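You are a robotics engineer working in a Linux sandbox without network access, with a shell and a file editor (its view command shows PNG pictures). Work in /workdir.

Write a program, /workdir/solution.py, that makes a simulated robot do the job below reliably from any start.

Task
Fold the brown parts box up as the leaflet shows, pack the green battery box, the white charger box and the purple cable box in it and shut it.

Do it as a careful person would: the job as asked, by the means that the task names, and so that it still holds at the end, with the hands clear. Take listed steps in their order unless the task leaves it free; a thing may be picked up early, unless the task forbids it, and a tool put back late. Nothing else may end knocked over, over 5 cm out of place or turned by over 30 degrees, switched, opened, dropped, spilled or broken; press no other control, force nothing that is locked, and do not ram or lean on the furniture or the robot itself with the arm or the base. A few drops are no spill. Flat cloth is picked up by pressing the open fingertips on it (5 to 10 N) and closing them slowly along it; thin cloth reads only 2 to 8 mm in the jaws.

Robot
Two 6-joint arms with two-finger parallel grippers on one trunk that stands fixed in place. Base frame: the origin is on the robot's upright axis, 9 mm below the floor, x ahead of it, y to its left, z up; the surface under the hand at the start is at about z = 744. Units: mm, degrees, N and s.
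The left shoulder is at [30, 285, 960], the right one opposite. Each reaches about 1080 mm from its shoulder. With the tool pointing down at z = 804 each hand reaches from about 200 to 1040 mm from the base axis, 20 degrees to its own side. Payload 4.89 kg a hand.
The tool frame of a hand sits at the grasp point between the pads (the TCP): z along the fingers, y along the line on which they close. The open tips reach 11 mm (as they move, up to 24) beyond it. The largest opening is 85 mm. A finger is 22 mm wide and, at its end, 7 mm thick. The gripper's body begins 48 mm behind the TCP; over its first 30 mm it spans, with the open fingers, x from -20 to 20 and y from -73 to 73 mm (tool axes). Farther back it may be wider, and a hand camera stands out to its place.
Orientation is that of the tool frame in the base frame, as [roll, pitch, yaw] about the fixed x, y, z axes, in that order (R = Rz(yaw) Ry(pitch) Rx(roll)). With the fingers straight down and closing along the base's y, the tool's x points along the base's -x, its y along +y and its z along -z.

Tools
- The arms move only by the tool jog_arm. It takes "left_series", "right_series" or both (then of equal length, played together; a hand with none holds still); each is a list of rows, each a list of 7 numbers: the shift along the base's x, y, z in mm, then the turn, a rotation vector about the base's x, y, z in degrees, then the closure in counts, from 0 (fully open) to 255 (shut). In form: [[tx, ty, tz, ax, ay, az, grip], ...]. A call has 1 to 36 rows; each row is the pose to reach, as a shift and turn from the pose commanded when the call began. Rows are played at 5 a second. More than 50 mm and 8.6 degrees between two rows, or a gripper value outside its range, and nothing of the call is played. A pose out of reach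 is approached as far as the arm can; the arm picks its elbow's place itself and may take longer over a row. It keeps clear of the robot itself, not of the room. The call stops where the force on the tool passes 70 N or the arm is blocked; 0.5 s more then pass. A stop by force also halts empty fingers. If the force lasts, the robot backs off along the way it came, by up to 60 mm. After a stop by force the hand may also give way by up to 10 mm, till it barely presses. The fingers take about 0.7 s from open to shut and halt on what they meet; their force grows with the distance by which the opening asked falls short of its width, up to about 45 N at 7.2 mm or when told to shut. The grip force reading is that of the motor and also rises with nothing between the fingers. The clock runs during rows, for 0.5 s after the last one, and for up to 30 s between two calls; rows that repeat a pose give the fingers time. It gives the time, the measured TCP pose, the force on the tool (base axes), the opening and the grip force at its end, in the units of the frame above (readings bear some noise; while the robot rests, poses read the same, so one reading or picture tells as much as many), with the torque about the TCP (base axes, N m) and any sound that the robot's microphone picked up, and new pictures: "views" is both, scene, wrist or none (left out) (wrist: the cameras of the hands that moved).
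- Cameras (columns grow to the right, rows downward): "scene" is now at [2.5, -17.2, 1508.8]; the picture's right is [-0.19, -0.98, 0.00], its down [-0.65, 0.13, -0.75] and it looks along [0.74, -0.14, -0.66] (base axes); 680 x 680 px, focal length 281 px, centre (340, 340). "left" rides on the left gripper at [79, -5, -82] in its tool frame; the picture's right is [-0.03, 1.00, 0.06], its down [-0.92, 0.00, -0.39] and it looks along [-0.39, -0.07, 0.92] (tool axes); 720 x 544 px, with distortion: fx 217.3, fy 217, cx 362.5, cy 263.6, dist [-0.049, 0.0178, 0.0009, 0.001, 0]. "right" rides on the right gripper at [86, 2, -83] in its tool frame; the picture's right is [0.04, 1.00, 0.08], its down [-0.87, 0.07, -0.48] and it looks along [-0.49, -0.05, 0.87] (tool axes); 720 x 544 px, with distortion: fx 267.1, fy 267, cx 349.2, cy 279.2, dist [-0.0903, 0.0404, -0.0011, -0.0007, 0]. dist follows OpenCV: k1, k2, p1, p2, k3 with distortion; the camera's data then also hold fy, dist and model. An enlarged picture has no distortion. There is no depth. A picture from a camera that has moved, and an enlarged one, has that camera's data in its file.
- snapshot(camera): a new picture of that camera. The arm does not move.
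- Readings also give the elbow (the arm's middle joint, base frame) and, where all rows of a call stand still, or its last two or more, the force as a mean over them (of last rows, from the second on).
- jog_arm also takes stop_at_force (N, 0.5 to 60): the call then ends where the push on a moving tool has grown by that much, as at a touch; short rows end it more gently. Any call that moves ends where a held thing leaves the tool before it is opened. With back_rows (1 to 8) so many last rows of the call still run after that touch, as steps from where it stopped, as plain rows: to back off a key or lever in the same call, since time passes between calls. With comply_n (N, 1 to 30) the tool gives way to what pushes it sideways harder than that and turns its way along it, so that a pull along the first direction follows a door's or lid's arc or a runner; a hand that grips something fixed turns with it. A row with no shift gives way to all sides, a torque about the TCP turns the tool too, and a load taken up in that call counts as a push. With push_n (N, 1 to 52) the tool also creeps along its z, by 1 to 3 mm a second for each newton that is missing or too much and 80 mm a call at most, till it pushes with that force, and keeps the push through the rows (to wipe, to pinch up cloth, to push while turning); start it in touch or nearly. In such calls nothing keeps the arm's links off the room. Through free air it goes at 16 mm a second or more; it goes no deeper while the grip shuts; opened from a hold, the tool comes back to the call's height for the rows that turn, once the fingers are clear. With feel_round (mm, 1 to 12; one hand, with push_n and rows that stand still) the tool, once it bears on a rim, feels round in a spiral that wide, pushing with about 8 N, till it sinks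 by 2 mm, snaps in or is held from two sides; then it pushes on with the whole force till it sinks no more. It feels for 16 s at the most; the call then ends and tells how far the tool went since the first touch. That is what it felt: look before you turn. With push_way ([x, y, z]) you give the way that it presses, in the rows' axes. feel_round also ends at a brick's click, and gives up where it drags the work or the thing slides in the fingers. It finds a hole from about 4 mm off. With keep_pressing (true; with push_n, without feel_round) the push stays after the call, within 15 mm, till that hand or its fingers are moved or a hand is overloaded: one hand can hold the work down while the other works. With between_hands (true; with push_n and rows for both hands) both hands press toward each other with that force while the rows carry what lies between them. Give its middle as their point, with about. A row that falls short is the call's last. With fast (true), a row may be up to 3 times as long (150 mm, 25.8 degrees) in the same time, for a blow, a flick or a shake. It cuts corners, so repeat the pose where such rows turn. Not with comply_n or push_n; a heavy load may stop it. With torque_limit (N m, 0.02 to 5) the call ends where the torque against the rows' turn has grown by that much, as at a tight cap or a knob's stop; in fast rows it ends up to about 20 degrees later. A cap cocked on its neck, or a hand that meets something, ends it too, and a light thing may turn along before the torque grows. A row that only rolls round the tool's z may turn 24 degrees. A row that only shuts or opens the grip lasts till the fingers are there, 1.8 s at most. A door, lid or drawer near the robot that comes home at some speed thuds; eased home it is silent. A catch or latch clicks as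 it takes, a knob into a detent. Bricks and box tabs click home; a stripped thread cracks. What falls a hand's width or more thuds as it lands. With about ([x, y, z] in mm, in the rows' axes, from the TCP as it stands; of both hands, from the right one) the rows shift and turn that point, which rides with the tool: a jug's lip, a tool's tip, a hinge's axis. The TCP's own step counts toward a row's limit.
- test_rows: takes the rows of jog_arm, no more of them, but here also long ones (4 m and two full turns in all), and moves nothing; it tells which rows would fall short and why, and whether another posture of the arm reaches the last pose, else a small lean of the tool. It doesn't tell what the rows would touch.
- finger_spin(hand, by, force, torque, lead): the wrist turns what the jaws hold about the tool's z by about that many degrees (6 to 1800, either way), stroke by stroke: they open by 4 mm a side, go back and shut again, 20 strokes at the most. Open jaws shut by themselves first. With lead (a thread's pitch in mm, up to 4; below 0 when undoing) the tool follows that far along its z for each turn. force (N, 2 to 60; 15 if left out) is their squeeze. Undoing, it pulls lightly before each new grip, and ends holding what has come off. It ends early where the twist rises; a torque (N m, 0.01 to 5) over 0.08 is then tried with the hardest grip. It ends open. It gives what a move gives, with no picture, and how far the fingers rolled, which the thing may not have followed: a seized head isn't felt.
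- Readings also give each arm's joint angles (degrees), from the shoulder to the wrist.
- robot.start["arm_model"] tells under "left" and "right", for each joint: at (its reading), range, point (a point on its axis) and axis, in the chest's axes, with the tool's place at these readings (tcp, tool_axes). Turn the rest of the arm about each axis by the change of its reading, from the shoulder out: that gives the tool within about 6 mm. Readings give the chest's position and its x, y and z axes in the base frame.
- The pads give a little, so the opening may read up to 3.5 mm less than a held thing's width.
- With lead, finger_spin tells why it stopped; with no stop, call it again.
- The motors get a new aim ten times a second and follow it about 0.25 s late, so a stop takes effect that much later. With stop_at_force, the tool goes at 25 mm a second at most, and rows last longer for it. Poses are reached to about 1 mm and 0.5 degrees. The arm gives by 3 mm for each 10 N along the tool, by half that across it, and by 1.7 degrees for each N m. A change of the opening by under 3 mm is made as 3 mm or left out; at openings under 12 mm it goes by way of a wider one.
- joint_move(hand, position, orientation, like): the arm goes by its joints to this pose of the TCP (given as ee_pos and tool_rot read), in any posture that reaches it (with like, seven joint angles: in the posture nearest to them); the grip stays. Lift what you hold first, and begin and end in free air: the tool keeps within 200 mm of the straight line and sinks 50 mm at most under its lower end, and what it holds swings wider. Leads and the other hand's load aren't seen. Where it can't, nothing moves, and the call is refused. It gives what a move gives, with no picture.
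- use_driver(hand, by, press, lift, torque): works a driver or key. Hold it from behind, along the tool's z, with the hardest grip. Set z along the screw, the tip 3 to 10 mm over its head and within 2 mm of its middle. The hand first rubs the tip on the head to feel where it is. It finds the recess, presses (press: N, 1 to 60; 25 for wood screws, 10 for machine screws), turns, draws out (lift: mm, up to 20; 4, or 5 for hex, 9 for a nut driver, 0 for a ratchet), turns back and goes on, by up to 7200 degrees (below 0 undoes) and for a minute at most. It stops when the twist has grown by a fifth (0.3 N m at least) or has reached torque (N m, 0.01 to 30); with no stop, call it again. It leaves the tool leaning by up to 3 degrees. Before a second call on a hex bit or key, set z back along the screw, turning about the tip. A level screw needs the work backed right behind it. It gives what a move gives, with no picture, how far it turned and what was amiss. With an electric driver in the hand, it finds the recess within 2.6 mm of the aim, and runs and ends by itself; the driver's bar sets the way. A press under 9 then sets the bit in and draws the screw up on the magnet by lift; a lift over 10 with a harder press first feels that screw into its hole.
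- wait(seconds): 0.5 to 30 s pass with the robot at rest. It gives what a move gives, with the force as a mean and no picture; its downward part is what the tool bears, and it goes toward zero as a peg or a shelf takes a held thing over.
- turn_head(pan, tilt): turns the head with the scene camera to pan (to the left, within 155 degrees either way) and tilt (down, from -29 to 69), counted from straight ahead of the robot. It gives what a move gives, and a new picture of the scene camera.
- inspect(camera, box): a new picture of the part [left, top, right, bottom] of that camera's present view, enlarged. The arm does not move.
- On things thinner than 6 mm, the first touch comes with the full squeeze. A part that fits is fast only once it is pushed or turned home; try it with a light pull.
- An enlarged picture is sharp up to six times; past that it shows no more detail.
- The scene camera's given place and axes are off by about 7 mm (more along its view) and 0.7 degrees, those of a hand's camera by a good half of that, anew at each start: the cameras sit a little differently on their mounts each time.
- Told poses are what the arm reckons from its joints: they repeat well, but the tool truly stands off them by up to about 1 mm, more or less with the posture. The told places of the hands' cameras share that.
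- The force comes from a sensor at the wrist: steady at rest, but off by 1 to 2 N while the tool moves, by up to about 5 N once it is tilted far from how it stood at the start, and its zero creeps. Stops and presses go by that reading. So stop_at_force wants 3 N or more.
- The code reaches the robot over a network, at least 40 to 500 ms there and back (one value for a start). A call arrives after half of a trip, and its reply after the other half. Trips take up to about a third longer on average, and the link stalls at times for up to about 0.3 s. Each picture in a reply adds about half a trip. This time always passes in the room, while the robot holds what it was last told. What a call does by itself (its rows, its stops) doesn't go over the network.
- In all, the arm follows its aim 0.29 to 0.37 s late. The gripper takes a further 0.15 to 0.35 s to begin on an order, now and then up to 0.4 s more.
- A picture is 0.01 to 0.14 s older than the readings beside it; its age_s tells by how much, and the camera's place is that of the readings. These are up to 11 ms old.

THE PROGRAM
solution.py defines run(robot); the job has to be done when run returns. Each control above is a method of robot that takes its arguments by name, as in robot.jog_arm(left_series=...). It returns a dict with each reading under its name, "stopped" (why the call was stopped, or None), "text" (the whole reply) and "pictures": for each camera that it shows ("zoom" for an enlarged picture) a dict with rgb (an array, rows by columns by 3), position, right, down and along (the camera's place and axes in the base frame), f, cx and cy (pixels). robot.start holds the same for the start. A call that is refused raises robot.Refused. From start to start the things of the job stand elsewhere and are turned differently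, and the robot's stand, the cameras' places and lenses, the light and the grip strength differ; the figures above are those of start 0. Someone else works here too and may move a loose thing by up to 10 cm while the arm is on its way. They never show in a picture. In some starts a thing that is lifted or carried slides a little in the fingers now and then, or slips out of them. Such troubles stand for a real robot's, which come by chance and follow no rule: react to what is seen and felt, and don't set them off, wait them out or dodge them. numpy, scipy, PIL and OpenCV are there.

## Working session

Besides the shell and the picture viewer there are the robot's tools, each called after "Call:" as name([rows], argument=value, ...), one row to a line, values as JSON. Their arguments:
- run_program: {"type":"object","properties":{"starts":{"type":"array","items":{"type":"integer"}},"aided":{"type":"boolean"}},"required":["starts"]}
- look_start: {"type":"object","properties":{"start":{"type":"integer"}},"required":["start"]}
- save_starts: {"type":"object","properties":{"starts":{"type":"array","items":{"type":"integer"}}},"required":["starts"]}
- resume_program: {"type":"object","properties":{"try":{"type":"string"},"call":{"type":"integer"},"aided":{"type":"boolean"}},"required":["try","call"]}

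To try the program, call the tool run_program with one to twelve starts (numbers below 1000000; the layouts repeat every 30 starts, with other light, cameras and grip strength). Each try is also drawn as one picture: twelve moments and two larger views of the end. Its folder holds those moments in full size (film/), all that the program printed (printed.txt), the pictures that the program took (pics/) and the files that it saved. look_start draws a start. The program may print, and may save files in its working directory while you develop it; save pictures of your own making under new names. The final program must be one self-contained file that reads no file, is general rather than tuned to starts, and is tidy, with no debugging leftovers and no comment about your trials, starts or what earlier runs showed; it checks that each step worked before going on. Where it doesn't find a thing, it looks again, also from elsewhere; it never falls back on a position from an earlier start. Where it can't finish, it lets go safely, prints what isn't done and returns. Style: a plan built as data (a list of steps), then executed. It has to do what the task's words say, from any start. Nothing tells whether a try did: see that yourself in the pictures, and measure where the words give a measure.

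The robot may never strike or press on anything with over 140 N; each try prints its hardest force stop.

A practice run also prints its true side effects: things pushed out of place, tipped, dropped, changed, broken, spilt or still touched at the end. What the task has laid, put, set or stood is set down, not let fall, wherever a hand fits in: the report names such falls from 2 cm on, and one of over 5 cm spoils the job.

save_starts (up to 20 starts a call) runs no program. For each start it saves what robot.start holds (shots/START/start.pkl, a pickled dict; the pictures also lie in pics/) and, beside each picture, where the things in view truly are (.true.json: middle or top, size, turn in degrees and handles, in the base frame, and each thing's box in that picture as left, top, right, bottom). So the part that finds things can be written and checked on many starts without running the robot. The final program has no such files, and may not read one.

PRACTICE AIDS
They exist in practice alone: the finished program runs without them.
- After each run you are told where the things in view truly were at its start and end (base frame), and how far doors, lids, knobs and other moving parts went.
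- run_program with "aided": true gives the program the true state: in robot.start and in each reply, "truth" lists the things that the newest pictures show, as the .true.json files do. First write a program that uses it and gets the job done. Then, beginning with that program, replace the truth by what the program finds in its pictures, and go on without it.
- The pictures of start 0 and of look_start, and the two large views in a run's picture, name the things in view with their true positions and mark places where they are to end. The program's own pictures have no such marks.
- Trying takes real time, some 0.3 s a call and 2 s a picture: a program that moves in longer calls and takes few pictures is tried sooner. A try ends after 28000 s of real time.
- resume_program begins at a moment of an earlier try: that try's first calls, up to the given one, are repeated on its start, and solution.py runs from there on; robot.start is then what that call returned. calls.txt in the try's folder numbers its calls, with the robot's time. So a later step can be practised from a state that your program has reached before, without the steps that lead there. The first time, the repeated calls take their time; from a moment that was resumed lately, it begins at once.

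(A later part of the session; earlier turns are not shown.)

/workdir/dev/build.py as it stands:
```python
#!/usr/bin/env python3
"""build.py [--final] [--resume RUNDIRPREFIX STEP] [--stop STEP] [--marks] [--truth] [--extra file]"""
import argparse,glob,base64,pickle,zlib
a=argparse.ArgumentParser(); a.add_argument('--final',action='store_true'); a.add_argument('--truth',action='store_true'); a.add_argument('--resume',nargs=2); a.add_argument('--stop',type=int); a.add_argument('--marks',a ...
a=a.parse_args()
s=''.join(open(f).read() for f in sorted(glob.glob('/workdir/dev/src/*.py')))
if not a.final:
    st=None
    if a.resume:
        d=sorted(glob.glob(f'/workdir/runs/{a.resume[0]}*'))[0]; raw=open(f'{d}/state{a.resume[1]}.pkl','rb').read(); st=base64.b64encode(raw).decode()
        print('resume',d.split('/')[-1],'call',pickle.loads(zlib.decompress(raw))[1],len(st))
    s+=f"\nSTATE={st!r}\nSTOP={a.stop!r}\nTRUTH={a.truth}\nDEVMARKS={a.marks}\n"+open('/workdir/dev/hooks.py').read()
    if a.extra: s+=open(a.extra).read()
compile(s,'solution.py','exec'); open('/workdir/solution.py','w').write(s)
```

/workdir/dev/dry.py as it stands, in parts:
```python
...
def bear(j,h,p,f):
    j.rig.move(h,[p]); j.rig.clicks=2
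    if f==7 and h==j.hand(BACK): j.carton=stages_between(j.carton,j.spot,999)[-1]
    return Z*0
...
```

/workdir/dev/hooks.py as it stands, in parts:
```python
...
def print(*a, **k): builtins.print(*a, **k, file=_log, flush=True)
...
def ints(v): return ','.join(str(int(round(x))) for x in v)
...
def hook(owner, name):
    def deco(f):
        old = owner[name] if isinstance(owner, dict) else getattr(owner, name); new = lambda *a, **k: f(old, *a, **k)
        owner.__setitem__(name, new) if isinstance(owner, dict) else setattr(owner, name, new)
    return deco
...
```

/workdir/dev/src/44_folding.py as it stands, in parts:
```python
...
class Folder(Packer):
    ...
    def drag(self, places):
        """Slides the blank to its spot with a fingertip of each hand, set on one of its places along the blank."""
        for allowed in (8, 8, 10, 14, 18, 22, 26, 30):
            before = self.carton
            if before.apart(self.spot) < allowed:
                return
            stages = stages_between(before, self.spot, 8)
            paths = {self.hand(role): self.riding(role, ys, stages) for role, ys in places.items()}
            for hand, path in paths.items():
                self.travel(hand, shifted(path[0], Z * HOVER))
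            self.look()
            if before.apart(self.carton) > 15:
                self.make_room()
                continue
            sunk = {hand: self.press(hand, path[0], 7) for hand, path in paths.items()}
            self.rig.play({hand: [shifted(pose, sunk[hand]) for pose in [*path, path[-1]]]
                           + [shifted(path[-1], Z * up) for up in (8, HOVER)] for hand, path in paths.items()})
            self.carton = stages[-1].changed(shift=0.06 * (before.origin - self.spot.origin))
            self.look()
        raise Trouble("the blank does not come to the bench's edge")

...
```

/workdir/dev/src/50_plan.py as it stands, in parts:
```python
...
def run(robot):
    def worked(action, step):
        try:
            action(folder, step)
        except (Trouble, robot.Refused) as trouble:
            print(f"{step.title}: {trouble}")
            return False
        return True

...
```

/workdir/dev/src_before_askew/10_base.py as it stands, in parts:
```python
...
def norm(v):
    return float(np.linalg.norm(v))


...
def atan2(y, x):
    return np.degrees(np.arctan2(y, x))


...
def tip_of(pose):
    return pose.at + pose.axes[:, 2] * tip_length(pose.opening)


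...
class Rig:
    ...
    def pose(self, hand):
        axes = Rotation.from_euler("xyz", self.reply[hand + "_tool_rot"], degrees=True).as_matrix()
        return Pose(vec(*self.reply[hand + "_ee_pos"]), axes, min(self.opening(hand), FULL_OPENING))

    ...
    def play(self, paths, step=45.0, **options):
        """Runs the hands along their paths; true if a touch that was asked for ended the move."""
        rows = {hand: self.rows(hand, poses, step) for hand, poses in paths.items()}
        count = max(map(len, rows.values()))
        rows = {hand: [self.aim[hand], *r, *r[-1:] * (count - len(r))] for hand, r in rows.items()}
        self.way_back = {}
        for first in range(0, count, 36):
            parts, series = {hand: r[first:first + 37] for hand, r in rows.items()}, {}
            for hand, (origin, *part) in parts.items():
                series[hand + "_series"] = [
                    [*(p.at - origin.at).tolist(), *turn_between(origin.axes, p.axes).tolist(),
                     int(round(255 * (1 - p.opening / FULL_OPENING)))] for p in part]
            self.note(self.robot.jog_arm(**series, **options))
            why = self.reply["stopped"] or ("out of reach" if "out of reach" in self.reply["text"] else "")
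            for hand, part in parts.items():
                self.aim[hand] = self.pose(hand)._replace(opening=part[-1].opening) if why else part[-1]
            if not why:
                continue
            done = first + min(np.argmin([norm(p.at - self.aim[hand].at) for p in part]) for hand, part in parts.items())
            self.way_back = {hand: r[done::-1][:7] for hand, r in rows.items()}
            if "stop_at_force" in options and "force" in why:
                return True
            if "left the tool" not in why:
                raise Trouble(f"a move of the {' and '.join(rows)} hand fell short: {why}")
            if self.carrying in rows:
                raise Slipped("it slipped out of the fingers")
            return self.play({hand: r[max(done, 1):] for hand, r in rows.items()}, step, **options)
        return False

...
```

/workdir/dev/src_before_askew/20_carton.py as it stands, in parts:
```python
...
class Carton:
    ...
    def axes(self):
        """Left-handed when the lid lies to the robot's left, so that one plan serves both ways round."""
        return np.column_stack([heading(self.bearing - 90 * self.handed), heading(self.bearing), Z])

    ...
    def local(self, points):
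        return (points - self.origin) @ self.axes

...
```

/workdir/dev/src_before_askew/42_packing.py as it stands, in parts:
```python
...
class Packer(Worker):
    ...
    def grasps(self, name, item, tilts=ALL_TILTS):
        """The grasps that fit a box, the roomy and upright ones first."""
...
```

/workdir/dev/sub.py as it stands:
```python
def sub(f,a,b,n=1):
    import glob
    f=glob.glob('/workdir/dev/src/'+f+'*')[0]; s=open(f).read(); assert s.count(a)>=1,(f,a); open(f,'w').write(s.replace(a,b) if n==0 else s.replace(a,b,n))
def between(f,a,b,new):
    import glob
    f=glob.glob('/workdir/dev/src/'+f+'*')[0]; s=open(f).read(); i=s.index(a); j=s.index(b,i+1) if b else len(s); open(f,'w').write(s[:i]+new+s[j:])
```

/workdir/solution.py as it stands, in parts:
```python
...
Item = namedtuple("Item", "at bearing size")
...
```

Call:
resume_program(try="036_start56", call=574, aided=true)

```text
start 56: the program ran to its end; ended at 1294 s after 151 calls; force stops 0; side effects: none; picture: runs/037_start56/film.png
truly, at the start (base frame, mm): brown parts box middle [580.0, 494.0, 742.0], turned -123.0 degrees; green battery box middle [984.0, 190.0, 749.0], turned -98.0 degrees; brown parts box inside top [581.0, 493.0, 743.0], turned -123.0 degrees; white charger box middle [711.0, 199.0, 754.0], turned -164.0 degrees; purple cable box middle [505.0, 732.0, 750.0], turned 120.0 degrees; brown parts box inner wall middle [444.0, 582.0, 742.0], turned to -0.0 degrees (shut 90.0, open 0.0); brown parts box wall top middle [467.0, 567.0, 742.0], turned to -0.0 degrees (shut 90.0, open 0.0); brown parts box front wall middle [491.0, 551.0, 742.0], turned to -0.0 degrees (shut 90.0, open 0.0); brown parts box left front ear middle [559.0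, 658.0, 742.0], turned to -0.0 degrees (shut 90.0, open 0.0); brown parts box left side middle [649.0, 600.0, 742.0], turned to 0.0 degrees (shut 90.0, open 0.0); brown parts box right front ear middle [422.0, 445.0, 742.0], turned to -0.0 degrees (shut 90.0, open 0.0); brown parts box right side middle [511.0, 387.0, 742.0], turned to 0.0 degrees (shut 90.0, open 0.0); brown parts box back wall middle [669.0, 436.0, 742.0], turned to -0.0 degrees (shut 90.0, open 0.0); brown parts box left back ear middle [737.0, 543.0, 742.0], turned to 0.0 degrees (shut 90.0, open 0.0); alcohol spray bottle middle [453.0, 981.0, 845.0], turned -121.0 degrees; brown parts box right back ear middle [599.0, 330.0, 742.0], turned to 0.0 degrees (shut 90.0, open 0.0)
truly, at the end (base frame, mm): brown parts box wall top middle [431.0, 627.0, 794.0], turned to 88.7 degrees (shut 90.0, open 0.0); brown parts box front wall middle [430.0, 628.0, 768.0], turned to 89.5 degrees (shut 90.0, open 0.0); brown parts box inner wall middle [433.0, 624.0, 769.0], turned to 90.5 degrees (shut 90.0, open 0.0); brown parts box lid flap middle [435.0, 622.0, 770.0], turned to 86.8 degrees (shut 90.0, open 0.0); brown parts box right lid wing middle [404.0, 504.0, 773.0], turned to 89.8 degrees (shut 90.0, open 0.0); brown parts box right side middle [399.0, 503.0, 768.0], turned to 89.3 degrees (shut 90.0, open 0.0); brown parts box lid middle [482.0, 561.0, 793.0], turned to 93.1 degrees (shut 90.0, open 0.0); brown parts box right back ear middle [469.0, 459.0, 768.0], turned to 89.6 degrees (shut 90.0, open 0.0); brown parts box back wall middle [529.0, 502.0, 768.0], turned to 87.8 degrees (shut 90.0, open 0.0); brown parts box left side middle [559.0, 628.0, 768.0], turned to 89.3 degrees (shut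 90.0, open 0.0); alcohol spray bottle middle [453.0, 981.0, 845.0], turned -121.0 degrees
truly, parts that move: brown parts box inner wall turns from 90 (shut) to 0 (open) degrees: -0 at the start, -0 to 105.7 on the way, 90.5 at the end; brown parts box wall top turns from 90 (shut) to 0 (open) degrees: -0 at the start, -0 to 103.1 on the way, 88.7 at the end; brown parts box front wall turns from 90 (shut) to 0 (open) degrees: -0 at the start, -0 to 90.5 on the way, 89.5 at the end; brown parts box left front ear turns from 90 (shut) to 0 (open) degrees: -0 at the start, -0 to 90 on the way, 89.6 at the end; brown parts box left side turns from 90 (shut) to 0 (open) degrees: 0 at the start, 0 to 90.1 on the way, 89.3 at the end; brown parts box right front ear turns from 90 (shut) to 0 (open) degrees: -0 at the start, -0 to 119.6 on the way, 89.6 at the end; brown parts box right side turns from 90 (shut) to 0 (open) degrees: 0 at the start, 0 to 90.2 on the way, 89.3 at the end; brown parts box back wall turns from 90 (shut) to 0 (open) degrees: -0 at the start, -0.1 to 90.5 on the way, 87.8 at the end
```

```bash
cd /workdir/dev; cat ../runs/037_start56/log.txt | cut -c1-170; cat src/42_packing.py
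```

```text
  look 586 a97 mv 6,-2,2 floor=25 fwg=50
  look 592 a94 fwg=94
[130 fold_far_wing 592 t1027] 
  look 609 a97 flap=53
[18 lift 609 t1066] 
  look 618 a96 nwg=92
[19 lift 618 t1089] 
  look 632 a93 floor=0 bw=30
[134 rock_back 632 t1119] 
  pick 640 green  left 0 0 w50.3 ask47.8 got50.5 17.2N
[21 pack 652 t1153] 
  pick 661 white  left -360 0 w48.8 ask43.2 got47.2 15.4N
[22 pack 673 t1192] 
  pick 682 purple left -360 0 w37.8 ask32.2 got36.8 17.9N
[23 pack 694 t1225] 
[24 check_contents 703 t1225] 
  look 725 a96 mv 0,-7,0 bw=88 lid=93 flap=87 nbe=90!83 fbe=90!83
[140 shut 725 t1292] 
The carton is folded, packed and shut.


# ---------------------------------------------------------------- handling the goods

PLACES = {"green battery box": (-18, 39), "white charger box": (56, -20), "purple cable box": (-35, -27)}
HOVER = 62.0
ALL_TILTS = (0, 12, -12, 24, -24, 36, -36)
Grasp = namedtuple("Grasp", "hand spin tilt")


def width_in(grasp, item):
    return item.size[0 if grasp.spin % 180 else 1]


def grasp_pose(grasp, item, spare):
    """The pose in which the jaws, so much wider than a box, stand round it."""
    ahead = heading(item.bearing + grasp.spin)
    axes = tool_axes(-Z + ahead * tan(grasp.tilt), ahead)
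    tip = item.at + Z * (3.5 + PAD_HALF_WIDTH * abs(sin(grasp.tilt))) + ahead * 14 * sin(grasp.tilt)
    return tip_pose(tip, axes, width_in(grasp, item))._replace(opening=min(width_in(grasp, item) + spare, FULL_OPENING))


def touch_pose(item, along, lean, roll):
    """The pose in which the lowest corner of the shut fingertips rests on a box, so far along it from its middle."""
    axes = tool_axes(-Z - lean, lean) @ turn(Z, roll)
    corner = axes @ (np.sign(axes[2].round(6)) * (PAD_HALF_WIDTH, FINGER_THICKNESS, 0))
    return tip_pose(item.at + heading(item.bearing) * along + Z * item.size[2] + corner, axes)


def short_of(pose):
    """Where a leaning hand comes down before it goes ahead to a pose."""
    return shifted(pose, Z * 12 - pose.axes[:, 2] * (90, 90, 0))


class OutOfReach(Trouble):
    """No hand gets at a box."""


class Packer(Worker):
    """Picks up, slides and sets down the small boxes."""

    def obstacles(self, name):
        """Points on the carton and on all boxes but this one."""
        corners = [item_corners(item) for other, item in self.items.items() if other != name]
        rims = [np.linspace(c[4:], np.roll(c[4:], 1, axis=0), 16).reshape(-1, 3) for c in corners]
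        return np.vstack([self.carton.marks()[0], *rims, *(rim - Z * 9 for rim in rims)])

    def arm_room(self, hand, poses):
        """The least room that an arm has in these poses, also to the other arm."""
        arms, other = self.rig.arms, HANDS[hand == "left"]
        balls = np.vstack([arms[hand].balls(pose) for pose in poses])
        return min(self.margin(hand, poses), ball_gap(balls, arms[other].balls(self.rig.aim[other])) - 15)

    def room_for(self, name, hand, pose, hover=HOVER):
        """The least room that a hand has in a pose and above it, also to the carton and the other boxes."""
        if self.rig.arms[hand].slack(pose) < 0:
            return -1
        above = self.rig.arms[hand].drawn_in(shifted(pose, Z * hover))
        room = min(self.arm_room(hand, [pose, above]), 5 * (8 - norm((above.at - pose.at)[:2])),
                   (hand_balls(pose)[8:] @ (0, 0, 1, -1)).min() - self.room.top)
        if room < 0:
            return room
        points = self.obstacles(name)
        things = np.column_stack([points, np.where(points[:, 2] > self.room.top + 3, -2, -np.inf)])
        return min(room, *(ball_gap(self.rig.arms[hand].balls(p), things) for p in (pose, above)))

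    def grasps(self, name, item, tilts=ALL_TILTS):
        """The grasps that fit a box, the roomy and upright ones first."""
        spins = range(0, 360, 90 if item.size[0] < 62 else 180)
        rated = [(self.room_for(name, hand, grasp_pose(grasp, item, 18)), grasp) for hand in HANDS
                 for grasp in (Grasp(hand, spin, tilt) for spin in spins for tilt in tilts)]

        def cost(room, grasp):
            turned = acos(heading(item.bearing + grasp.spin) @ self.rig.aim[grasp.hand].axes[:, 0])
            return abs(grasp.tilt) - 2 * min(room, 12) + norm(self.rig.aim[grasp.hand].at - item.at) / 40 + turned / 15

        return [grasp for room, grasp in sorted(rated, key=lambda pair: cost(*pair)) if room > 0]

    def search(self, *names):
        """Looks for boxes all over the bench, then again from above its middle and its halves."""
        self.park(FRONT, BACK)
        for along in (None, 0, -170, 170):
            views = [self.eyes.whole(hand) for hand in HANDS] if along is None else self.overlook(
                self.room.point(170, self.room.ends.mean() + along), 180)
            views += [self.eyes.zoom(self.room.point(280, self.room.ends.mean() + side), 380) for side in (-300, 300)]
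            views = [self.room.balanced(view) for view in views]
            names = [name for name in USUAL_SIZES if not self.see_item(name, views) and name in names]
            self.park(FRONT, BACK)
            if not names:
                return
        raise Trouble(f"the {names[0]} is not in sight")

    def approach(self, name, choose):
        """Brings a hand over a box and looks, till the box lies as expected; gives what choose made of it."""
        for _ in range(6):
            if name not in self.items:
                self.search(name)
            item = self.items[name]
            grasp, goal = choose(item)
            if grasp is None:
                return None, None
            pose = shifted(grasp_pose(grasp, item, FULL_OPENING), Z * HOVER)
            self.travel(grasp.hand, self.rig.arms[grasp.hand].drawn_in(pose))
            seen = self.see_item(name, [self.room.balanced(self.eyes.whole(grasp.hand))], item.at)
            if not seen:
                self.search(name)
                continue
            period = 90 if item.size[0] < 62 else 180
            turned = wrap(seen.bearing - item.bearing, period)
            if norm(seen.at - item.at) < 10 and abs(turned) < 8:
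                spin = int(round((item.bearing + turned + grasp.spin - seen.bearing) / 90)) * 90
                return grasp._replace(spin=spin), seen._replace(at=goal.at, bearing=goal.bearing + grasp.spin - spin)
        raise Trouble(f"the {name} could not be made out from near by")

    def pick(self, name, grasp):
        """Lowers the jaws round a box and shuts them no farther than it needs."""
        hand, item = grasp.hand, self.items[name]
        pose, width = grasp_pose(grasp, item, 18), width_in(grasp, item)
        self.rig.move(hand, [shifted(pose, Z * 32)], 12)
        self.rig.move(hand, [pose], 5, stop_at_force=6)
        if self.rig.pose(hand).at[2] > pose.at[2] + 4:
            self.rise(hand, HOVER)
            raise Trouble(f"the fingers met something on their way down to the {name}")
        for asked in width - np.arange(2.5, 12, 3.1):
            self.grip(hand, asked)
            if self.rig.opening(hand) > asked + 2.3:
                self.rig.carrying, self.taken_at = hand, self.rig.aim[hand]
                return
        self.grip(hand, pose.opening)
        self.rise(hand, HOVER)
        raise Trouble(f"the jaws did not meet the {name}")

    def low_route(self, name, arm, start, goal, through):
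        """A way for a carried box through these points, no higher than it has to be, and the sum of its heights."""
        corners = np.array([tip_of(start), *through, tip_of(goal)]) * (1, 1, 0)
        gone = np.append(0, np.cumsum(np.linalg.norm(np.diff(corners, axis=0), axis=1)))
        poses = [start, *arm.glide(start, goal, int(max(gone[-1] / 22, arm.spin(start, goal) / 6)) + 1)]
        spots = np.column_stack([np.interp(np.linspace(0, gone[-1], len(poses)), gone, part) for part in corners.T])
        route = [shifted(pose, spot - tip_of(pose) * (1, 1, 0)) for pose, spot in zip(poses, spots)]
        points, radius = self.obstacles(name), norm(self.items[name].size[:2]) / 2 + 16
        tops = points[:, 2] - self.room.top
        for _ in range(4):
            apart = np.array([np.linalg.norm((points - tip_of(pose))[:, :2], axis=1) for pose in route])
            lifts = np.maximum(tops * (apart < radius), (tops - 25) * (apart < 115)).max(1)
            lifts = ndimage.maximum_filter1d(lifts, 3) + 18
            route = [arm.drawn_in(shifted(pose, Z * (low.at[2] + lift - pose.at[2])))
                     for pose, low, lift in zip(route, poses, lifts)]
        return route, lifts.sum()

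    def carry_route(self, name, grasp, goal):
        """The lowest way to a box's goal that leaves the arm room: straight, or round behind the carton."""
        c, places = self.carton, (self.items[name], goal)
        first, last = (c.point(-195, c.local(place.at)[1], 0) for place in places)
        ends = [grasp_pose(grasp, place, 0) for place in places]
        routes = [self.low_route(name, self.rig.arms[grasp.hand], *ends, way) for way in ([], [last], [first, last])]
        return min(routes, key=lambda found: found[1] - 1000 * min(0, self.arm_room(grasp.hand, found[0])))[0]

    def set_down(self, name, grasp, goal):
        hand, c = grasp.hand, self.carton
        start = self.rig.aim[hand]
        *route, pose = (p._replace(opening=start.opening)
                        for p in (*self.carry_route(name, grasp, goal), grasp_pose(grasp, goal, 0)))
        self.rig.move(hand, [shifted(start, Z * 8), *route], 28)
        self.look()
        if c.apart(self.carton) > 15:
            raise Trouble("the carton has been moved")
        self.rig.move(hand, [shifted(pose, Z * 30)], 20)
        self.put(hand, 35)
        self.items[name] = goal

    def put_back(self):
        self.travel(self.rig.carrying, shifted(self.taken_at, Z * 15))
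        self.put(self.rig.carrying, 20)

    def put(self, hand, depth):
        """Lowers what a hand carries till it stands, and lets go of it."""
        self.rig.move(hand, [shifted(self.rig.aim[hand], -Z * depth)], 3, stop_at_force=3.5)
        self.rig.carrying = None
        self.grip(hand, min(self.rig.opening(hand) + 9, FULL_OPENING))
        self.rise(hand, 80)

    def transfer(self, name, goals, tilts):
        """Carries a box to the first of the goals that a grasp serves; gives the hand, or None if there is none."""
        def choose(item):
            for grasp in self.grasps(name, item, tilts):
                places = (item._replace(at=at, bearing=bearing - grasp.spin) for at, bearing in goals)
                served = (goal for goal in places if self.arm_room(
                    grasp.hand, [shifted(grasp_pose(grasp, goal, 9), Z * up) for up in (0, 80)]) > 0)
                for goal in islice(served, 3):
                    if self.arm_room(grasp.hand, self.carry_route(name, grasp, goal)) > 0:
                        return grasp, goal
            return None, None

        grasp, goal = self.approach(name, choose)
        if grasp is None:
            return None
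        self.pick(name, grasp)
        try:
            self.set_down(name, grasp, goal)
        except Slipped:
            self.rig.carrying = None
            self.rise(grasp.hand, HOVER)
            del self.items[name]
            raise
        return grasp.hand

    def slides(self, name):
        """Ways to draw a box with a fingertip, as hand, pose and shift; first those that end where it can be grasped."""
        item, points, needed = self.items[name], self.obstacles(name), 4 + 5 * self.rig.knocks
        points[:, 2] = self.room.top + 5

        def leeway(shift):
            there = item._replace(at=item.at + shift)
            corners = item_corners(there)
            return min(*item_gap(there, points), *self.room.inside(corners), *self.room.free(corners), 12)

        poses = [touch_pose(item, share * (item.size[0] / 2 - 18), heading(angle) * tan(lean), roll)
                 for share in (0, 1, -1) for lean in (15, 30, 45, 54, 57) for angle in range(96, 271, 4)
                 for roll in ((0,) if lean < 50 else (155, -155))]
        rated = [(min(self.room_for(name, hand, pose, 12), self.room_for(name, hand, short_of(pose)), 20), hand, pose)
                 for pose in poses for hand in HANDS]
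        touches = [touch[1:] for touch in sorted(rated, key=lambda touch: -touch[0])[:80] if touch[0] > needed]
        shifts = [heading(angle) * far for far in (50, 90, 130, 180, 240) for angle in range(0, 360, 20)]
        shifts = [shift for shift in shifts if min(map(leeway, np.linspace(0, shift, 11))) > leeway(0) - 1]
        served = (shift for shift in shifts
                  if all(self.grasps(name, item._replace(at=item.at + shift * share), (0,)) for share in (0.7, 1)))
        for shift in chain(served, sorted(shifts, key=lambda shift: norm(item.at + shift - self.spot.origin))):
            for hand, pose in touches:
                if all(self.room_for(name, hand, shifted(pose, shift * share), hover) > needed
                       for share, hover in ((1, HOVER), (0.75, 0), (0.5, 0), (0.25, 0))):
                    yield hand, pose, shift

    def slide(self, name):
        hand, pose, shift = next(self.slides(name), [None] * 3)
        if not hand:
            raise OutOfReach(f"no hand gets at the {name}")
        knocks = self.rig.knocks
        self.travel(hand, short_of(pose))
        self.rig.move(hand, [shifted(pose, Z * 12)], 15)
        if self.rig.move(hand, [shifted(pose, -Z * 8)], 2, stop_at_force=3) and self.rig.knocks == knocks:
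            pressed = shifted(self.rig.aim[hand], -Z * 2.5)
            self.rig.move(hand, [pressed, shifted(pressed, shift)], 8)
        self.rise(hand, HOVER)
        self.search(name)

    def set_aside(self, name, keep_clear):
        """Puts a box down on a free spot near the carton but outside these cells, or else slides it."""
        room, item = self.room, self.items[name]
        free = distance_from(keep_clear | covered(
            item_corners(other, 25)[:4] for other in self.items.values() if other is not item))
        spots = map_points(room.top)[::6, ::6][free[::6, ::6] > item.size[0] / 2 + 15]
        spots = spots[(room.inside(spots) > 70) & (room.free(spots) > 90)]
        spots = sorted(spots, key=lambda at: norm(at - item.at) + 1.5 * norm(at - self.carton.origin))
        bearing = atan2(-room.inward[1], -room.inward[0])
        goals = ((at, bearing) for at in spots if self.grasps(name, Item(at + room.inward * 15, bearing, item.size), (0,)))
        if not self.transfer(name, list(islice(goals, 60)), ALL_TILTS):
            self.slide(name)

    def lying_in(self, cells):
        return [name for name, item in self.items.items() if (covered([item_corners(item)[:4]]) & cells).any()]

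    def fetch(self, name):
        """Brings a box to a handier place, or else clears away another one that is in the arm's way."""
        by_carton = distance_from(covered(map(self.carton.outline, PANELS))) < 45
        try:
            self.set_aside(name, by_carton)
        except OutOfReach:
            by_box = distance_from(covered([item_corners(self.items[name])[:4]])) < 350
            others = [other for other in self.lying_in(by_box) if other != name and self.overhang(other) > 0]
            if not others:
                raise
            self.set_aside(others[0], by_carton | by_box)

    def overhang(self, name):
        """How far a box reaches beyond the part of the carton's floor that the wings and the flap leave free."""
        return (np.abs(self.carton.local(item_corners(self.items[name]))[:, :2] - (0, 5)) - (93, 71)).max()

    def pack(self, name):
        """Lays a box on the carton's floor, by way of a better place if it lies awkwardly."""
        for _ in range(6):
            self.park(FRONT, BACK)
            views, c = self.look("back wall"), self.carton
            if name not in self.items or name in self.laid_in and not shows(name, views, self.room, self.items[name]):
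                self.search(name)
            if self.overhang(name) < 0:
                return
            goals = [(c.point(*PLACES[name], CARD), c.bearing - 90 * c.handed + more) for more in (0, 180)]
            if self.transfer(name, goals, ALL_TILTS[:3]):
                self.laid_in.add(name)
            elif self.overhang(name) < 15:
                return
            else:
                self.fetch(name)
        raise Trouble(f"the {name} does not lie in the carton")

    def check_contents(self):
        for name in PLACES:
            self.pack(name)
```

```bash
cd /workdir/dev && cat > /tmp/x.py <<'E'

@hook(Folder, 'press')
def _(old, job, hand, pose, force):
    if force == 7:
        up = -pose.axes[:, 2] @ job.carton.axes
        print('  ride', hand, ints(job.carton.local(tip_of(pose))[:2]), ints([atan2(up[0], up[2]), atan2(up[1], up[2])]))
    return old(job, hand, pose, 15 if force == 7 else force)
E
python3 build.py --resume 036_start56 126 --stop 127 --extra /tmp/x.py
```

```text
resume 036_start56 call 450 47408
```

Call:
resume_program(try="036_start56", call=450, aided=true)

```text
start 56: the program ran to its end; ended at 867 s after 47 calls; force stops 0; side effects: order hangs over the edge; picture: runs/038_start56/film.png
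truly, at the start (base frame, mm): brown parts box middle [580.0, 494.0, 742.0], turned -123.0 degrees; green battery box middle [984.0, 190.0, 749.0], turned -98.0 degrees; brown parts box inside top [581.0, 493.0, 743.0], turned -123.0 degrees; white charger box middle [711.0, 199.0, 754.0], turned -164.0 degrees; purple cable box middle [505.0, 732.0, 750.0], turned 120.0 degrees; brown parts box inner wall middle [444.0, 582.0, 742.0], turned to -0.0 degrees (shut 90.0, open 0.0); brown parts box wall top middle [467.0, 567.0, 742.0], turned to -0.0 degrees (shut 90.0, open 0.0); brown parts box front wall middle [491.0, 551.0, 742.0], turned to -0.0 degrees (shut 90.0, open 0.0); brown parts box left front ear middle [559.0, 658.0, 742.0], turned to -0.0 degrees (shut 90.0, open 0.0); brown parts box left side middle [649.0, 600.0, 742.0], turned to 0.0 degrees (shut 90.0, open 0.0); brown parts box right front ear middle [422.0, 445.0, 742.0], turned to -0.0 degrees (shut 90.0, open 0.0); brown parts box right side middle [511.0, 387.0, 742.0], turned to 0.0 degrees (shut 90.0, open 0.0); brown parts box back wall middle [669.0, 436.0, 742.0], turned to -0.0 degrees (shut 90.0, open 0.0); brown parts box left back ear middle [737.0, 543.0, 742.0], turned to 0.0 degrees (shut 90.0, open 0.0); alcohol spray bottle middle [453.0, 981.0, 845.0], turned -121.0 degrees; brown parts box right back ear middle [599.0, 330.0, 742.0], turned to 0.0 degrees (shut 90.0, open 0.0)
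truly, at the end (base frame, mm): brown parts box middle [470.0, 480.0, 742.0], turned -143.0 degrees; green battery box middle [630.0, 793.0, 749.0], turned -51.0 degrees; brown parts box inside top [471.0, 479.0, 743.0], turned -143.0 degrees; white charger box middle [724.0, 551.0, 754.0], turned -141.0 degrees; purple cable box middle [413.0, 816.0, 750.0], turned 128.0 degrees; brown parts box lid middle [595.0, 314.0, 742.0], turned to 0.0 degrees (shut 90.0, open 0.0); brown parts box wall top middle [423.0, 542.0, 794.0], turned to 88.6 degrees (shut 90.0, open 0.0); brown parts box right back ear middle [458.0, 374.0, 768.0], turned to 90.3 degrees (shut 90.0, open 0.0); brown parts box inner wall middle [425.0, 540.0, 769.0], turned to 90.6 degrees (shut 90.0, open 0.0); brown parts box right side middle [389.0, 419.0, 768.0], turned to 89.1 degrees (shut 90.0, open 0.0); brown parts box front wall middle [422.0, 544.0, 768.0], turned to 89.5 degrees (shut 90.0, open 0.0); brown parts box left back ear middle [576.0, 462.0, 768.0], turned to 89.0 degrees (shut 90.0, open 0.0); brown parts box right lid wing middle [504.0, 240.0, 742.0], turned to 0.0 degrees (shut 90.0, open 0.0); brown parts box back wall middle [534.0, 396.0, 742.0], turned to -0.0 degrees (shut 90.0, open 0.0); brown parts box left side middle [551.0, 541.0, 768.0], turned to 89.1 degrees (shut 90.0, open 0.0); brown parts box right front ear middle [366.0, 498.0, 768.0], turned to 89.6 degrees (shut 90.0, open 0.0)
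truly, parts that move: brown parts box inner wall turns from 90 (shut) to 0 (open) degrees: -0 at the start, -0 to 105.7 on the way, 90.6 at the end; brown parts box wall top turns from 90 (shut) to 0 (open) degrees: -0 at the start, -0 to 103.1 on the way, 88.6 at the end; brown parts box front wall turns from 90 (shut) to 0 (open) degrees: -0 at the start, -0 to 90.5 on the way, 89.5 at the end; brown parts box left front ear turns from 90 (shut) to 0 (open) degrees: -0 at the start, -0 to 90 on the way, 89.6 at the end; brown parts box left side turns from 90 (shut) to 0 (open) degrees: 0 at the start, 0 to 90.1 on the way, 89.1 at the end; brown parts box right front ear turns from 90 (shut) to 0 (open) degrees: -0 at the start, -0 to 119.6 on the way, 89.6 at the end; brown parts box right side turns from 90 (shut) to 0 (open) degrees: 0 at the start, 0 to 90.2 on the way, 89.1 at the end; brown parts box back wall turns from 90 (shut) to 0 (open) degrees: -0 at the start, -0.1 to -0 on the way, -0 at the end
```

```bash
cd /workdir/dev && cat ../runs/038_start56/log.txt | cut -c1-100
```

```text
  ride right -80,175 35,15
  ride left 0,24 15,-15
  look 467 a100 mv -15,13,-8
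  ride right 0,200 15,15
  ride left 0,25 15,-15
  look 482 a99 mv -5,3,-2
  ride right 30,200 15,15
  ride left 0,25 15,-15
  look 497 a99 mv -4,2,-1
[127 drag 497 t866] 
```

```bash
cd /workdir/dev; sed -i 's/self.press(hand, path\[0\], 7)/self.press(hand, path[0], 14)/' src/44_folding.py; sed -i 's/if f==7 and/if f==14 and/' dry.py; cat src/30_cameras.py src/32_fitting.py src/36_goods.py; awk 'length>120{print FILENAME": "FNR": "length}' src/*.py
```

```text
# ---------------------------------------------------------------- cameras

WARM, GREEN, LIGHT = range(3)


class View:
    """One picture, as tones, with its camera's place; the pixels that show the robot are marked."""

    def __init__(self, picture, camera, rig):
        self.camera, self.cast, self.card_warmth = camera, np.zeros(3), -np.inf
        self.told_at = vec(*picture["position"])
        self.told_axes = np.column_stack([picture[key] for key in ("right", "down", "along")])
        self.focal = vec(picture["f"], picture.get("fy", picture["f"]))
        self.centre = vec(picture["cx"], picture["cy"])
        self.lens = vec(*picture.get("dist", [0] * 5))
        self.mounted(np.zeros(6))
        red, green, blue = np.moveaxis(np.log(cv2.GaussianBlur(np.float32(picture["rgb"]), (0, 0), 0.9) + 4), 2, 0)
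        self.tones = np.dstack([red - blue, green - (red + blue) / 2, (red + green + blue) / 3])
        rows, columns = red.shape
        rays = self.rays(np.dstack(np.meshgrid(np.arange(2, columns, 4), np.arange(2, rows, 4))))
        balls = np.vstack([rig.arms[hand].balls(rig.pose(hand)) for hand in HANDS]) - (*self.at, 0)
        touch = np.sum(balls[:, :3] ** 2, axis=1) - balls[:, 3] ** 2
        outside = touch > 25 ** 2
        clear = (rays @ balls[outside, :3].T < np.sqrt(touch[outside])).all(-1)
        self.clear = cv2.resize(cv2.erode(np.float32(clear), None), (columns, rows))

    def mounted(self, error):
        """Allows for the shift and the turn by which the camera sits off its told place."""
        self.at = self.told_at + self.told_axes @ error[:3]
        self.axes = self.told_axes @ turn(error[3:], norm(error[3:]))

    def rays(self, pixels):
        flat = (np.reshape(pixels, (-1, 1, 2)) - self.centre) / self.focal
        flat = cv2.undistortPoints(flat, np.eye(3), self.lens).reshape(np.shape(pixels))
        rays = flat @ self.axes[:, :2].T + self.axes[:, 2]
        return rays / np.linalg.norm(rays, axis=-1, keepdims=True)

    def pixels(self, points):
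        seen = (points - self.at) @ self.axes
        x, y = np.moveaxis(seen[..., :2] / np.maximum(seen[..., 2:], 1), -1, 0)
        k1, k2, p1, p2, k3 = self.lens
        r2 = np.minimum(x * x + y * y, 4)
        bulge = 1 + r2 * (k1 + r2 * (k2 + r2 * k3)) + 2 * (p1 * np.clip(y, -2, 2) + p2 * np.clip(x, -2, 2))
        return np.stack([x * bulge + p2 * r2, y * bulge + p1 * r2], -1) * self.focal + self.centre

    def sample(self, pixels):
        """Tones at these pixels, and whether each lies in the picture and clear of the robot."""
        grid = np.float32(np.clip(pixels, -99, 9999)).reshape(len(pixels), -1, 2)
        tones, clear = (cv2.remap(image, grid, None, cv2.INTER_LINEAR) for image in (self.tones, self.clear))
        return tones.reshape(*pixels.shape[:-1], 3), clear.reshape(pixels.shape[:-1]) > 0.99

    def tones_at(self, points):
        return self.sample(self.pixels(points))


class Eyes:
    """Takes views, allowing for what is known of the cameras' mounting errors."""

    def __init__(self, robot, rig):
        self.robot, self.rig = robot, rig
        self.mounts = {camera: np.zeros(6) for camera in robot.start["pictures"]}
        self.first = {camera: View(picture, camera, rig) for camera, picture in robot.start["pictures"].items()}

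    def view(self, camera, picture):
        view = View(picture, camera, self.rig)
        view.mounted(self.mounts[camera])
        return view

    def whole(self, camera):
        return self.view(camera, self.robot.snapshot(camera=camera)["pictures"][camera])

    def zoom(self, point, half):
        """An enlarged view from the head of what lies within half of a point."""
        view = self.first["scene"]
        size = half * view.focal[0] / ((point - view.at) @ view.axes[:, 2])
        middle = np.clip(view.pixels(point), size, len(view.clear) - size)
        box = [int(edge) for edge in (*(middle - size), *(middle + size))]
        return self.view("scene", self.robot.inspect(camera="scene", box=box)["pictures"]["zoom"])

    def turn_head(self, pan):
        self.first["scene"] = self.view("scene", self.robot.turn_head(pan=pan, tilt=45)["pictures"]["scene"])


CELL = 4.0
MAP_CORNER = vec(100, -1200)
MAP_SHAPE = (330, 600)


def map_points(height):
    """Middles of the cells of a level map of the robot's surroundings."""
    return np.dstack([np.moveaxis(np.indices(MAP_SHAPE), 0, 2) * CELL + MAP_CORNER, np.full(MAP_SHAPE, height)])


def covered(outlines, corner=MAP_CORNER, shape=MAP_SHAPE):
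    """The cells under these outlines."""
    cells = np.zeros(shape, np.uint8)
    for outline in outlines:
        cv2.fillConvexPoly(cells, np.int32((outline[:, :2] - corner)[:, ::-1] / CELL * 16), 1, shift=4)
    return cells > 0


def distance_from(cells):
    return np.minimum(cv2.distanceTransform(np.uint8(~cells), cv2.DIST_L2, 5), max(MAP_SHAPE)) * CELL


def opened(cells, size):
    return cv2.morphologyEx(np.uint8(cells), cv2.MORPH_OPEN, np.ones((size, size), np.uint8)) > 0


def closed(cells, size):
    return ~opened(~cells, size)


def spot_blank(views, height):
    """The flat blank, found as a shape that is warmer in colour than what lies round it."""
    total, count = np.zeros(MAP_SHAPE), np.zeros(MAP_SHAPE)
    for view in views:
        tones, clear = view.tones_at(map_points(height))
        if clear.sum() > 5000:
            cool, warm = np.percentile(tones[clear, WARM], (8, 98))
            total += clear * np.clip((tones[..., WARM] - cool) / (warm - cool), 0, 1) ** 2
            count += clear
    warmth = np.float32((total + 0.01) / (count + 0.04))
    found = []
    for bearing in range(0, 360, 3):
        blank = Carton((0, 0, height), bearing, 1)
        inside = covered(map(blank.outline, PANELS), -94 * CELL, (189, 189))
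        ring = ~inside & (distance_from(inside) < 28)
        rim = inside & (distance_from(~inside) < 28)
        pattern = 0.5 * (inside / inside.sum() + rim / rim.sum()) - ring / ring.sum()
        _, score, _, cell = cv2.minMaxLoc(cv2.filter2D(warmth, -1, np.float32(pattern)))
        found.append((score, bearing, cell))
    score, bearing, cell = max(found)
    return Carton((*(MAP_CORNER + vec(*cell[::-1]) * CELL), height), bearing, 1), score


# ---------------------------------------------------------------- the carton in pictures

MOUNT_PLAY = {"scene": (7, 7, 12, 0.7, 0.7, 0.7), "left": (4, 4, 7, 0.4, 0.4, 0.4), "right": (4, 4, 7, 0.4, 0.4, 0.4)}
SWINGS = {"floor": range(45), "front wall": range(-4, 92, 2), "back wall": range(-4, 112), "lid": range(-4, 112)}


def softened(misses, scale):
    """Misses that count less and less beyond the scale."""
    return np.sign(misses) * scale * np.sqrt(np.log1p((misses / scale) ** 2))


def edge_profiles(view, carton, reach):
    """Looks across the carton's visible edges.

    Gives their marks, lines of pixels across them, the mm from one such pixel to the next, and the tones there.
    """
    points, ahead = carton.marks()
    pixels = view.pixels(points)
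    along = view.pixels(ahead) - pixels
    per_mm = view.focal[0] / np.maximum((points - view.at) @ view.axes[:, 2], 1)
    sharp = np.abs([*carton.angles.values(), 90])[MARK_CREASES] > 25
    marks = np.flatnonzero(sharp & (np.hypot(*along.T) > 0.25 * per_mm) & ~carton.hides(points, view.at))
    pixels, along, per_mm = pixels[marks], along[marks], per_mm[marks]
    stride = np.maximum(0.5 / per_mm, 0.5)
    across = along[:, ::-1] * (1, -1) * (stride * per_mm / np.hypot(*along.T))[:, None]
    count = int(reach / np.median(stride)) + 2
    lines = pixels[:, None] + np.arange(-count, count + 1)[:, None] * across[:, None]
    tones, clear = view.sample(lines[:, :, None] + np.arange(-3, 4, 1.5)[:, None] * along[:, None, None])
    shows = clear.all((1, 2))
    return marks[shows], lines[shows], stride[shows], tones[shows].mean(2)


def edge_strength(tones):
    return np.linalg.norm((tones[:, 2:] - tones[:, :-2]) * (1, 1, 1.5), axis=-1)


def match_edges(view, carton, reach):
    """Marks of the carton, the pixels of the edges nearest to them, and the mm per pixel across those."""
    marks, lines, stride, tones = edge_profiles(view, carton, reach)
    strength, rows = edge_strength(tones), np.arange(len(marks))
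    peaks = strength[:, 1:-1] * (strength[:, 1:-1] >= np.maximum(strength[:, :-2], strength[:, 2:]))
    offsets = stride[:, None] * (np.arange(peaks.shape[1]) - peaks.shape[1] // 2)
    best = np.argmax(np.sqrt(np.maximum(peaks - 0.03, 0)) * np.exp(-(offsets / reach) ** 2), axis=1)
    before, top, after = (strength[rows, best + k] for k in range(3))
    step = lines[:, 1] - lines[:, 0]
    pixels = lines[rows, best + 2] + step * ((after - before) / (4 * top - 2 * before - 2 * after + 1e-6))[:, None]
    found = peaks[rows, best] > 0.035
    return marks[found], pixels[found], (step * (stride / np.sum(step ** 2, axis=1))[:, None])[found]


def edge_misses(views, carton, matches):
    points = carton.marks()[0]
    return np.concatenate([np.sum((view.pixels(points[marks]) - pixels) * across, axis=1)
                           for view, (marks, pixels, across) in zip(views, matches)])


def support(views, carton):
    """The visible marks, and for each from -1 to 1 how clearly an edge of card shows there."""
    marks, scores = [], []
    for view in views:
        shown, _, _, tones = edge_profiles(view, carton, 1.5)
        on_card = tones[..., WARM].max(1) > 0.7 * view.card_warmth
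        marks.append(shown)
        scores.append(2 * on_card * np.clip(edge_strength(tones).max(1) / 0.06 - 0.4, 0, 1) - 1)
    return np.concatenate(marks), np.concatenate(scores)


def agreement(views, carton):
    """The share of the carton's visible edges that show where they should."""
    scores = support(views, carton)[1]
    return np.sum(scores > 0) / max(len(scores), 80)


def calibrate(views, blank, felt=False):
    """Fits the flat blank's place and the cameras' mounting errors to all views at once."""
    play = np.concatenate([(50, 50, 0.1 if felt else 12, 10), *MOUNT_PLAY.values()])

    def apply(values):
        mounts = dict(zip(MOUNT_PLAY, values[4:].reshape(-1, 6)))
        for view in views:
            view.mounted(mounts[view.camera])
        return blank.changed(shift=values[:3], spin=values[3]), mounts

    def misses(values):
        return np.append(0.3 * softened(edge_misses(views, apply(values)[0], matches), reach / 5), values / play)

    values = np.zeros(len(play))
    for reach in (30, 20, 12, 7, 4):
        matches = [match_edges(view, apply(values)[0], reach) for view in views]
        values = optimize.least_squares(misses, values, method="lm", x_scale=play, ftol=1e-3).x
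    return apply(values)


def refine(views, carton, names, reaches):
    """Fits the carton's place, and the angles of these panels, to the edges near by."""
    play = vec(15, 15, 5, *[8] * len(names))

    def apply(values):
        angles = {name: carton.angles[name] + more for name, more in zip(names, values[3:])}
        return carton.changed(angles, (*values[:2], 0), values[2])

    def misses(values):
        return np.append(0.5 * softened(edge_misses(views, apply(values), matches), reach / 4), values / play)

    values = np.zeros(len(play))
    for reach in reaches:
        matches = [match_edges(view, apply(values), reach) for view in views]
        values = optimize.least_squares(misses, values, method="lm", x_scale=play, ftol=1e-3).x
    return apply(values)


def scan(views, carton, name):
    """Tries all angles of one crease and keeps the one that the views bear out best."""
    def score(angle):
        return support(views, carton.changed({name: angle}))[1].sum() - abs(angle - carton.angles[name]) / 25

    return carton.changed({name: max(SWINGS.get(name, range(-4, 112, 2)), key=score)})


def seek(view, carton):
    """The place, up to 14 cm off, at which no edge of the carton stands out from the card in a view."""
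    card = opened(view.tones[..., WARM] > 0.8 * view.card_warmth, 3)
    outside = cv2.distanceTransform(np.uint8(~card), cv2.DIST_L2, 3).clip(0, np.where(view.clear > 0.5, 25, 4))
    shifts = np.array([(x, y, 0) for x in range(-140, 141, 7) for y in range(-140, 141, 7)])
    found = []
    for spin in range(-36, 37, 3):
        pixels = view.pixels(carton.changed(spin=spin).marks()[0][::3] + shifts[:, None])
        cost = ndimage.map_coordinates(outside, pixels.T[::-1], order=0, cval=6).mean(0)
        found.append((cost.min(), spin, cost.argmin()))
    _, spin, index = min(found)
    return carton.changed(shift=shifts[index], spin=spin)


def track(views, carton, loose):
    """The carton as the views show it; the angles of the loose panels may be far from those expected."""
    def fit(guess):
        guess = refine(views, guess, [], (14, 8, 5))
        for name in loose:
            guess = scan(views, guess, name)
        bent = [name for name, angle in guess.angles.items() if abs(angle) > 4 and name not in carton.locked]
        return refine(views, guess, bent, (8, 5, 3))

    fits = [fit(carton)]
    if agreement(views, fits[0]) < 0.75:
        fits += [fit(fits[0]), fit(seek(views[0], carton))]
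    return max(fits, key=lambda found: support(views, found)[1].sum())


# ---------------------------------------------------------------- the goods

USUAL_SIZES = {"green battery box": (105, 50, 17), "purple cable box": (88, 38, 18), "white charger box": (52, 46, 24)}
LIGHT_SHADE, DEEP_SHADE = 0.35, 0.95
Item = namedtuple("Item", "at bearing size")


def item_corners(item, margin=0.0):
    """Four corners of the foot, in turn, then four of the top."""
    signs = np.array([(x, y, z) for z in (0, 2) for x, y in ((1, 1), (1, -1), (-1, -1), (-1, 1))])
    return item.at + (signs * (item.size / 2 + (margin, margin, 0))) @ turn(Z, item.bearing).T


def item_gap(item, points):
    """Distances of points from a box."""
    beyond = np.abs((points - item.at) @ turn(Z, item.bearing) - Z * item.size[2] / 2) - item.size / 2
    return np.linalg.norm(np.maximum(beyond, 0), axis=-1) + np.minimum(beyond.max(-1), 0)


def has_colour(name, tones, room, shade):
    warmth = tones[..., WARM] / room.card[WARM]
    if name.startswith("green"):
        return (tones[..., GREEN] > 0.2) & (warmth < 0.5)
    if name.startswith("purple"):
        return (tones[..., GREEN] < -0.12) & (np.abs(warmth) < 0.5)
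    return (np.abs(warmth - 0.39) < 0.23) & (np.abs(tones[..., GREEN]) < 0.12) & (tones[..., LIGHT] > -shade)


def shows(name, views, room, item):
    """Whether a view has the box's colour all over the place where its top should be."""
    a, b, c, d = item_corners(item, -6)[4:]
    top = np.linspace(np.linspace(a, b, 12), np.linspace(d, c, 12), 12)
    return any(np.mean(has_colour(name, tones, room, DEEP_SHADE) & clear) > 0.55
               for tones, clear in (view.tones_at(top) for view in views))


def solid(patch, per_mm):
    """A patch of colour without its print and without specks and thin lines."""
    gaps = ndimage.label(~patch)[0]
    patch = patch | (np.bincount(gaps.ravel())[gaps] < (40 * per_mm) ** 2)
    return closed(opened(patch, max(3, 2 * int(1.5 * per_mm) + 1)), 2 * int(4 * per_mm) + 1)


def spot_item(name, views, room, others, near, shade):
    """Likely places of a box, as patches of its colour and about its size; the best comes first."""
    size = vec(*USUAL_SIZES[name])
    points = map_points(room.top + size[2] - 3)
    maps = [view.tones_at(points) for view in views]
    seen = sum(clear for _, clear in maps)
    votes = sum(clear * cv2.medianBlur(np.uint8(has_colour(name, tones, room, shade)), 5) for tones, clear in maps)
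    share = np.float32(votes / np.maximum(seen, 1)) * ~covered(item_corners(other, 3)[:4] for other in others)
    score = (cv2.GaussianBlur(share, (0, 0), size[0] / 16) - cv2.blur(share, (31, 31)))
    score *= (room.inside(points) > 8) * (room.from_tall > 15)
    if near is not None:
        score *= np.linalg.norm(points - near, axis=-1) < 170
    places = []
    while len(places) < 10 and score.max() > 0.12:
        best = points[np.unravel_index(score.argmax(), MAP_SHAPE)]
        places.append(Item(vec(*best[:2], room.top), 0.0, size))
        score[np.linalg.norm(points - best, axis=-1) < 70] = 0
    return places


def measure_item(name, view, room, others, guess, shade):
    """The box whose outline fits the patch of colour at the guessed place, or None."""
    middle = view.pixels(guess.at + Z * guess.size[2])
    per_mm = view.focal[0] / max((guess.at - view.at) @ view.axes[:, 2], 50)
    patch = np.uint8(has_colour(name, view.tones, room, shade))
    for other in others:
        cv2.fillConvexPoly(patch, cv2.convexHull(np.int32(view.pixels(item_corners(other)).clip(-9e3, 9e3))), 0)
    parts, count = ndimage.label(solid(patch > 0, per_mm) & (view.clear > 0.5))
    near = np.hypot(*(np.indices(parts.shape) - middle[::-1, None, None])) < 22 * per_mm
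    tally = np.bincount(parts[near], minlength=count + 2)[1:]
    if tally.max() < 150 * per_mm ** 2:
        return None
    hull = cv2.convexHull(np.argwhere(parts == tally.argmax() + 1)[:, ::-1].astype(np.int32))[:, 0].astype(float)
    outward = hull - hull.mean(0)
    if not view.sample(hull + 3 * outward / np.hypot(*outward.T).clip(1)[:, None])[1].all():
        return None
    ways = np.array([heading(a)[:2] for a in range(0, 360, 6)]).T
    box = lambda v: Item(vec(v[0], v[1], guess.at[2]), v[2], vec(v[3], v[4], guess.size[2]))
    misses = lambda v: ((view.pixels(item_corners(box(v))) @ ways).max(0) - (hull @ ways).max(0) - 0.5) / per_mm
    fit = min((optimize.least_squares(misses, [*guess.at[:2], angle, *guess.size[:2]], loss="soft_l1", max_nfev=30)
               for angle in range(0, 180, 30)), key=lambda f: f.cost)
    x, y, angle, *sides = fit.x
    item = box((x, y, angle + 90 * (sides[1] > sides[0]), max(sides), min(sides)))
    fits = np.abs(item.size / USUAL_SIZES[name] - 1).max() < 0.22 and np.std(fit.fun) < 1 + 1 / per_mm
    return item if fits else None


def find_item(name, views, room, others, near=None):
    """A box, measured in the sharpest view that shows all of it, or None."""
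    for shade in (LIGHT_SHADE, DEEP_SHADE) if name.startswith("white") else (0,):
        for guess in spot_item(name, views, room, others, near, shade):
            for view in sorted(views, key=lambda v: norm(v.at - guess.at) ** 2 / v.focal[0] / (v.at[2] - room.top)):
                item = measure_item(name, view, room, others, guess, shade)
                if item:
                    return item
    return None
src/10_base.py: 288: 121
src/42_packing.py: 208: 121
src/42_packing.py: 255: 123
```

```bash
cd /workdir/dev && cat > /tmp/e.py <<'E'
exec(open('/workdir/dev/sub.py').read())
sub('10','''            done = first + min(np.argmin([norm(p.at - self.aim[hand].at) for p in part]) for hand, part in parts.items())
''','''            done = first + min(np.argmin([norm(pose.at - self.aim[hand].at) for pose in part])
                               for hand, part in parts.items())
''')
sub('42','"""Ways to draw a box with a fingertip, as hand, pose and shift; first those that end where it can be grasped."""','"""Ways to draw a box with a fingertip, as hand, pose and shift; first those after which it can be grasped."""')
sub('42','''        goals = ((at, bearing) for at in spots if self.grasps(name, Item(at + room.inward * 15, bearing, item.size), (0,)))
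''','''        goals = ((at, bearing) for at in spots
                 if self.grasps(name, Item(at + room.inward * 15, bearing, item.size), (0,)))
''')
sub('50','''        except (Trouble, robot.Refused) as trouble:
''','''        except (Trouble, robot.Refused, ValueError, IndexError) as trouble:  # the last two: a view with nothing to fit
''')
E
python3 /tmp/e.py; awk 'length>120{print FILENAME": "FNR": "length}' src/*.py; (SKIP=pack,make_room,check_contents V=1 python3 dry.py 3 $(cd ../runs; ls -d 029* 031* 032* 033*) | sed 's/ spot [-0-9,]* [gpw]*//' | grep '\[' | cut -c1-200); python3 build.py
```

```text
 029_start37  [1] F slack 1@25,-12,293|25,57,17,74,90,29
 029_start42  [1] F slack 3@189,-73,300|34,57,19,75,90,3 [16] B slack 3@126,115,7|43,62,121,241,126,30
 029_start47  [1] F slack 3@6,-2,293|18,57,19,76,90,17
 029_start55  [1] F slack 2@86,-152,300|24,57,18,75,90,4 [3] F slack 3@89,-142,300|24,56,18,75,90,-155
 029_start57  [1] F slack 1@-29,-141,300|19,57,17,74,90,-154 [3] F slack 1@-29,-141,300|19,57,17,74,90,-154
 031_start32  [7] B slack 3@-182,50,5|18,80,19,106,63,16
 031_start33  [1] B slack 1@-1,0,293|16,57,17,74,90,21
 031_start35  [1] F slack 3@0,1,293|20,56,19,75,90,25
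 031_start36  [1] F slack 3@150,-119,300|25,56,19,75,90,4
 031_start46  [1] B slack 2@-115,227,300|13,57,18,74,90,7
 032_start30  [1] F slack 2@-72,-112,300|15,56,18,73,90,7
 032_start34  [1] F slack 1@-114,-113,300|17,56,17,73,90,6 [3] F slack 1@-104,-107,300|17,56,17,74,90,-154
 032_start38  [1] F slack 1@47,-125,300|19,57,17,74,90,6
 032_start39  [1] F slack 3@107,-144,300|21,57,19,75,90,5
 032_start41  [1] F slack 2@23,-5,293|23,57,18,75,90,28
 032_start62  [7] B slack -3@-182,50,5|19,83,13,104,63,16
 033_start45  [1] F slack 1@108,-99,300|18,56,17,73,90,6
 033_start48  [1] F slack 2@22,-139,300|23,57,18,75,90,5 [3] F slack 2@27,-128,300|24,57,18,75,90,-154
 033_start51  [1] B slack 3@8,276,300|17,56,19,74,90,6
 033_start60  [1] F slack 3@-72,-112,300|15,55,18,74,90,7
 033_start68  [1] F slack 2@46,-125,300|19,57,18,75,90,6
 033_start70  [1] F slack 2@56,-135,300|24,56,18,74,90,5 [3] F slack 2@59,-123,300|25,56,18,74,90,-154
```

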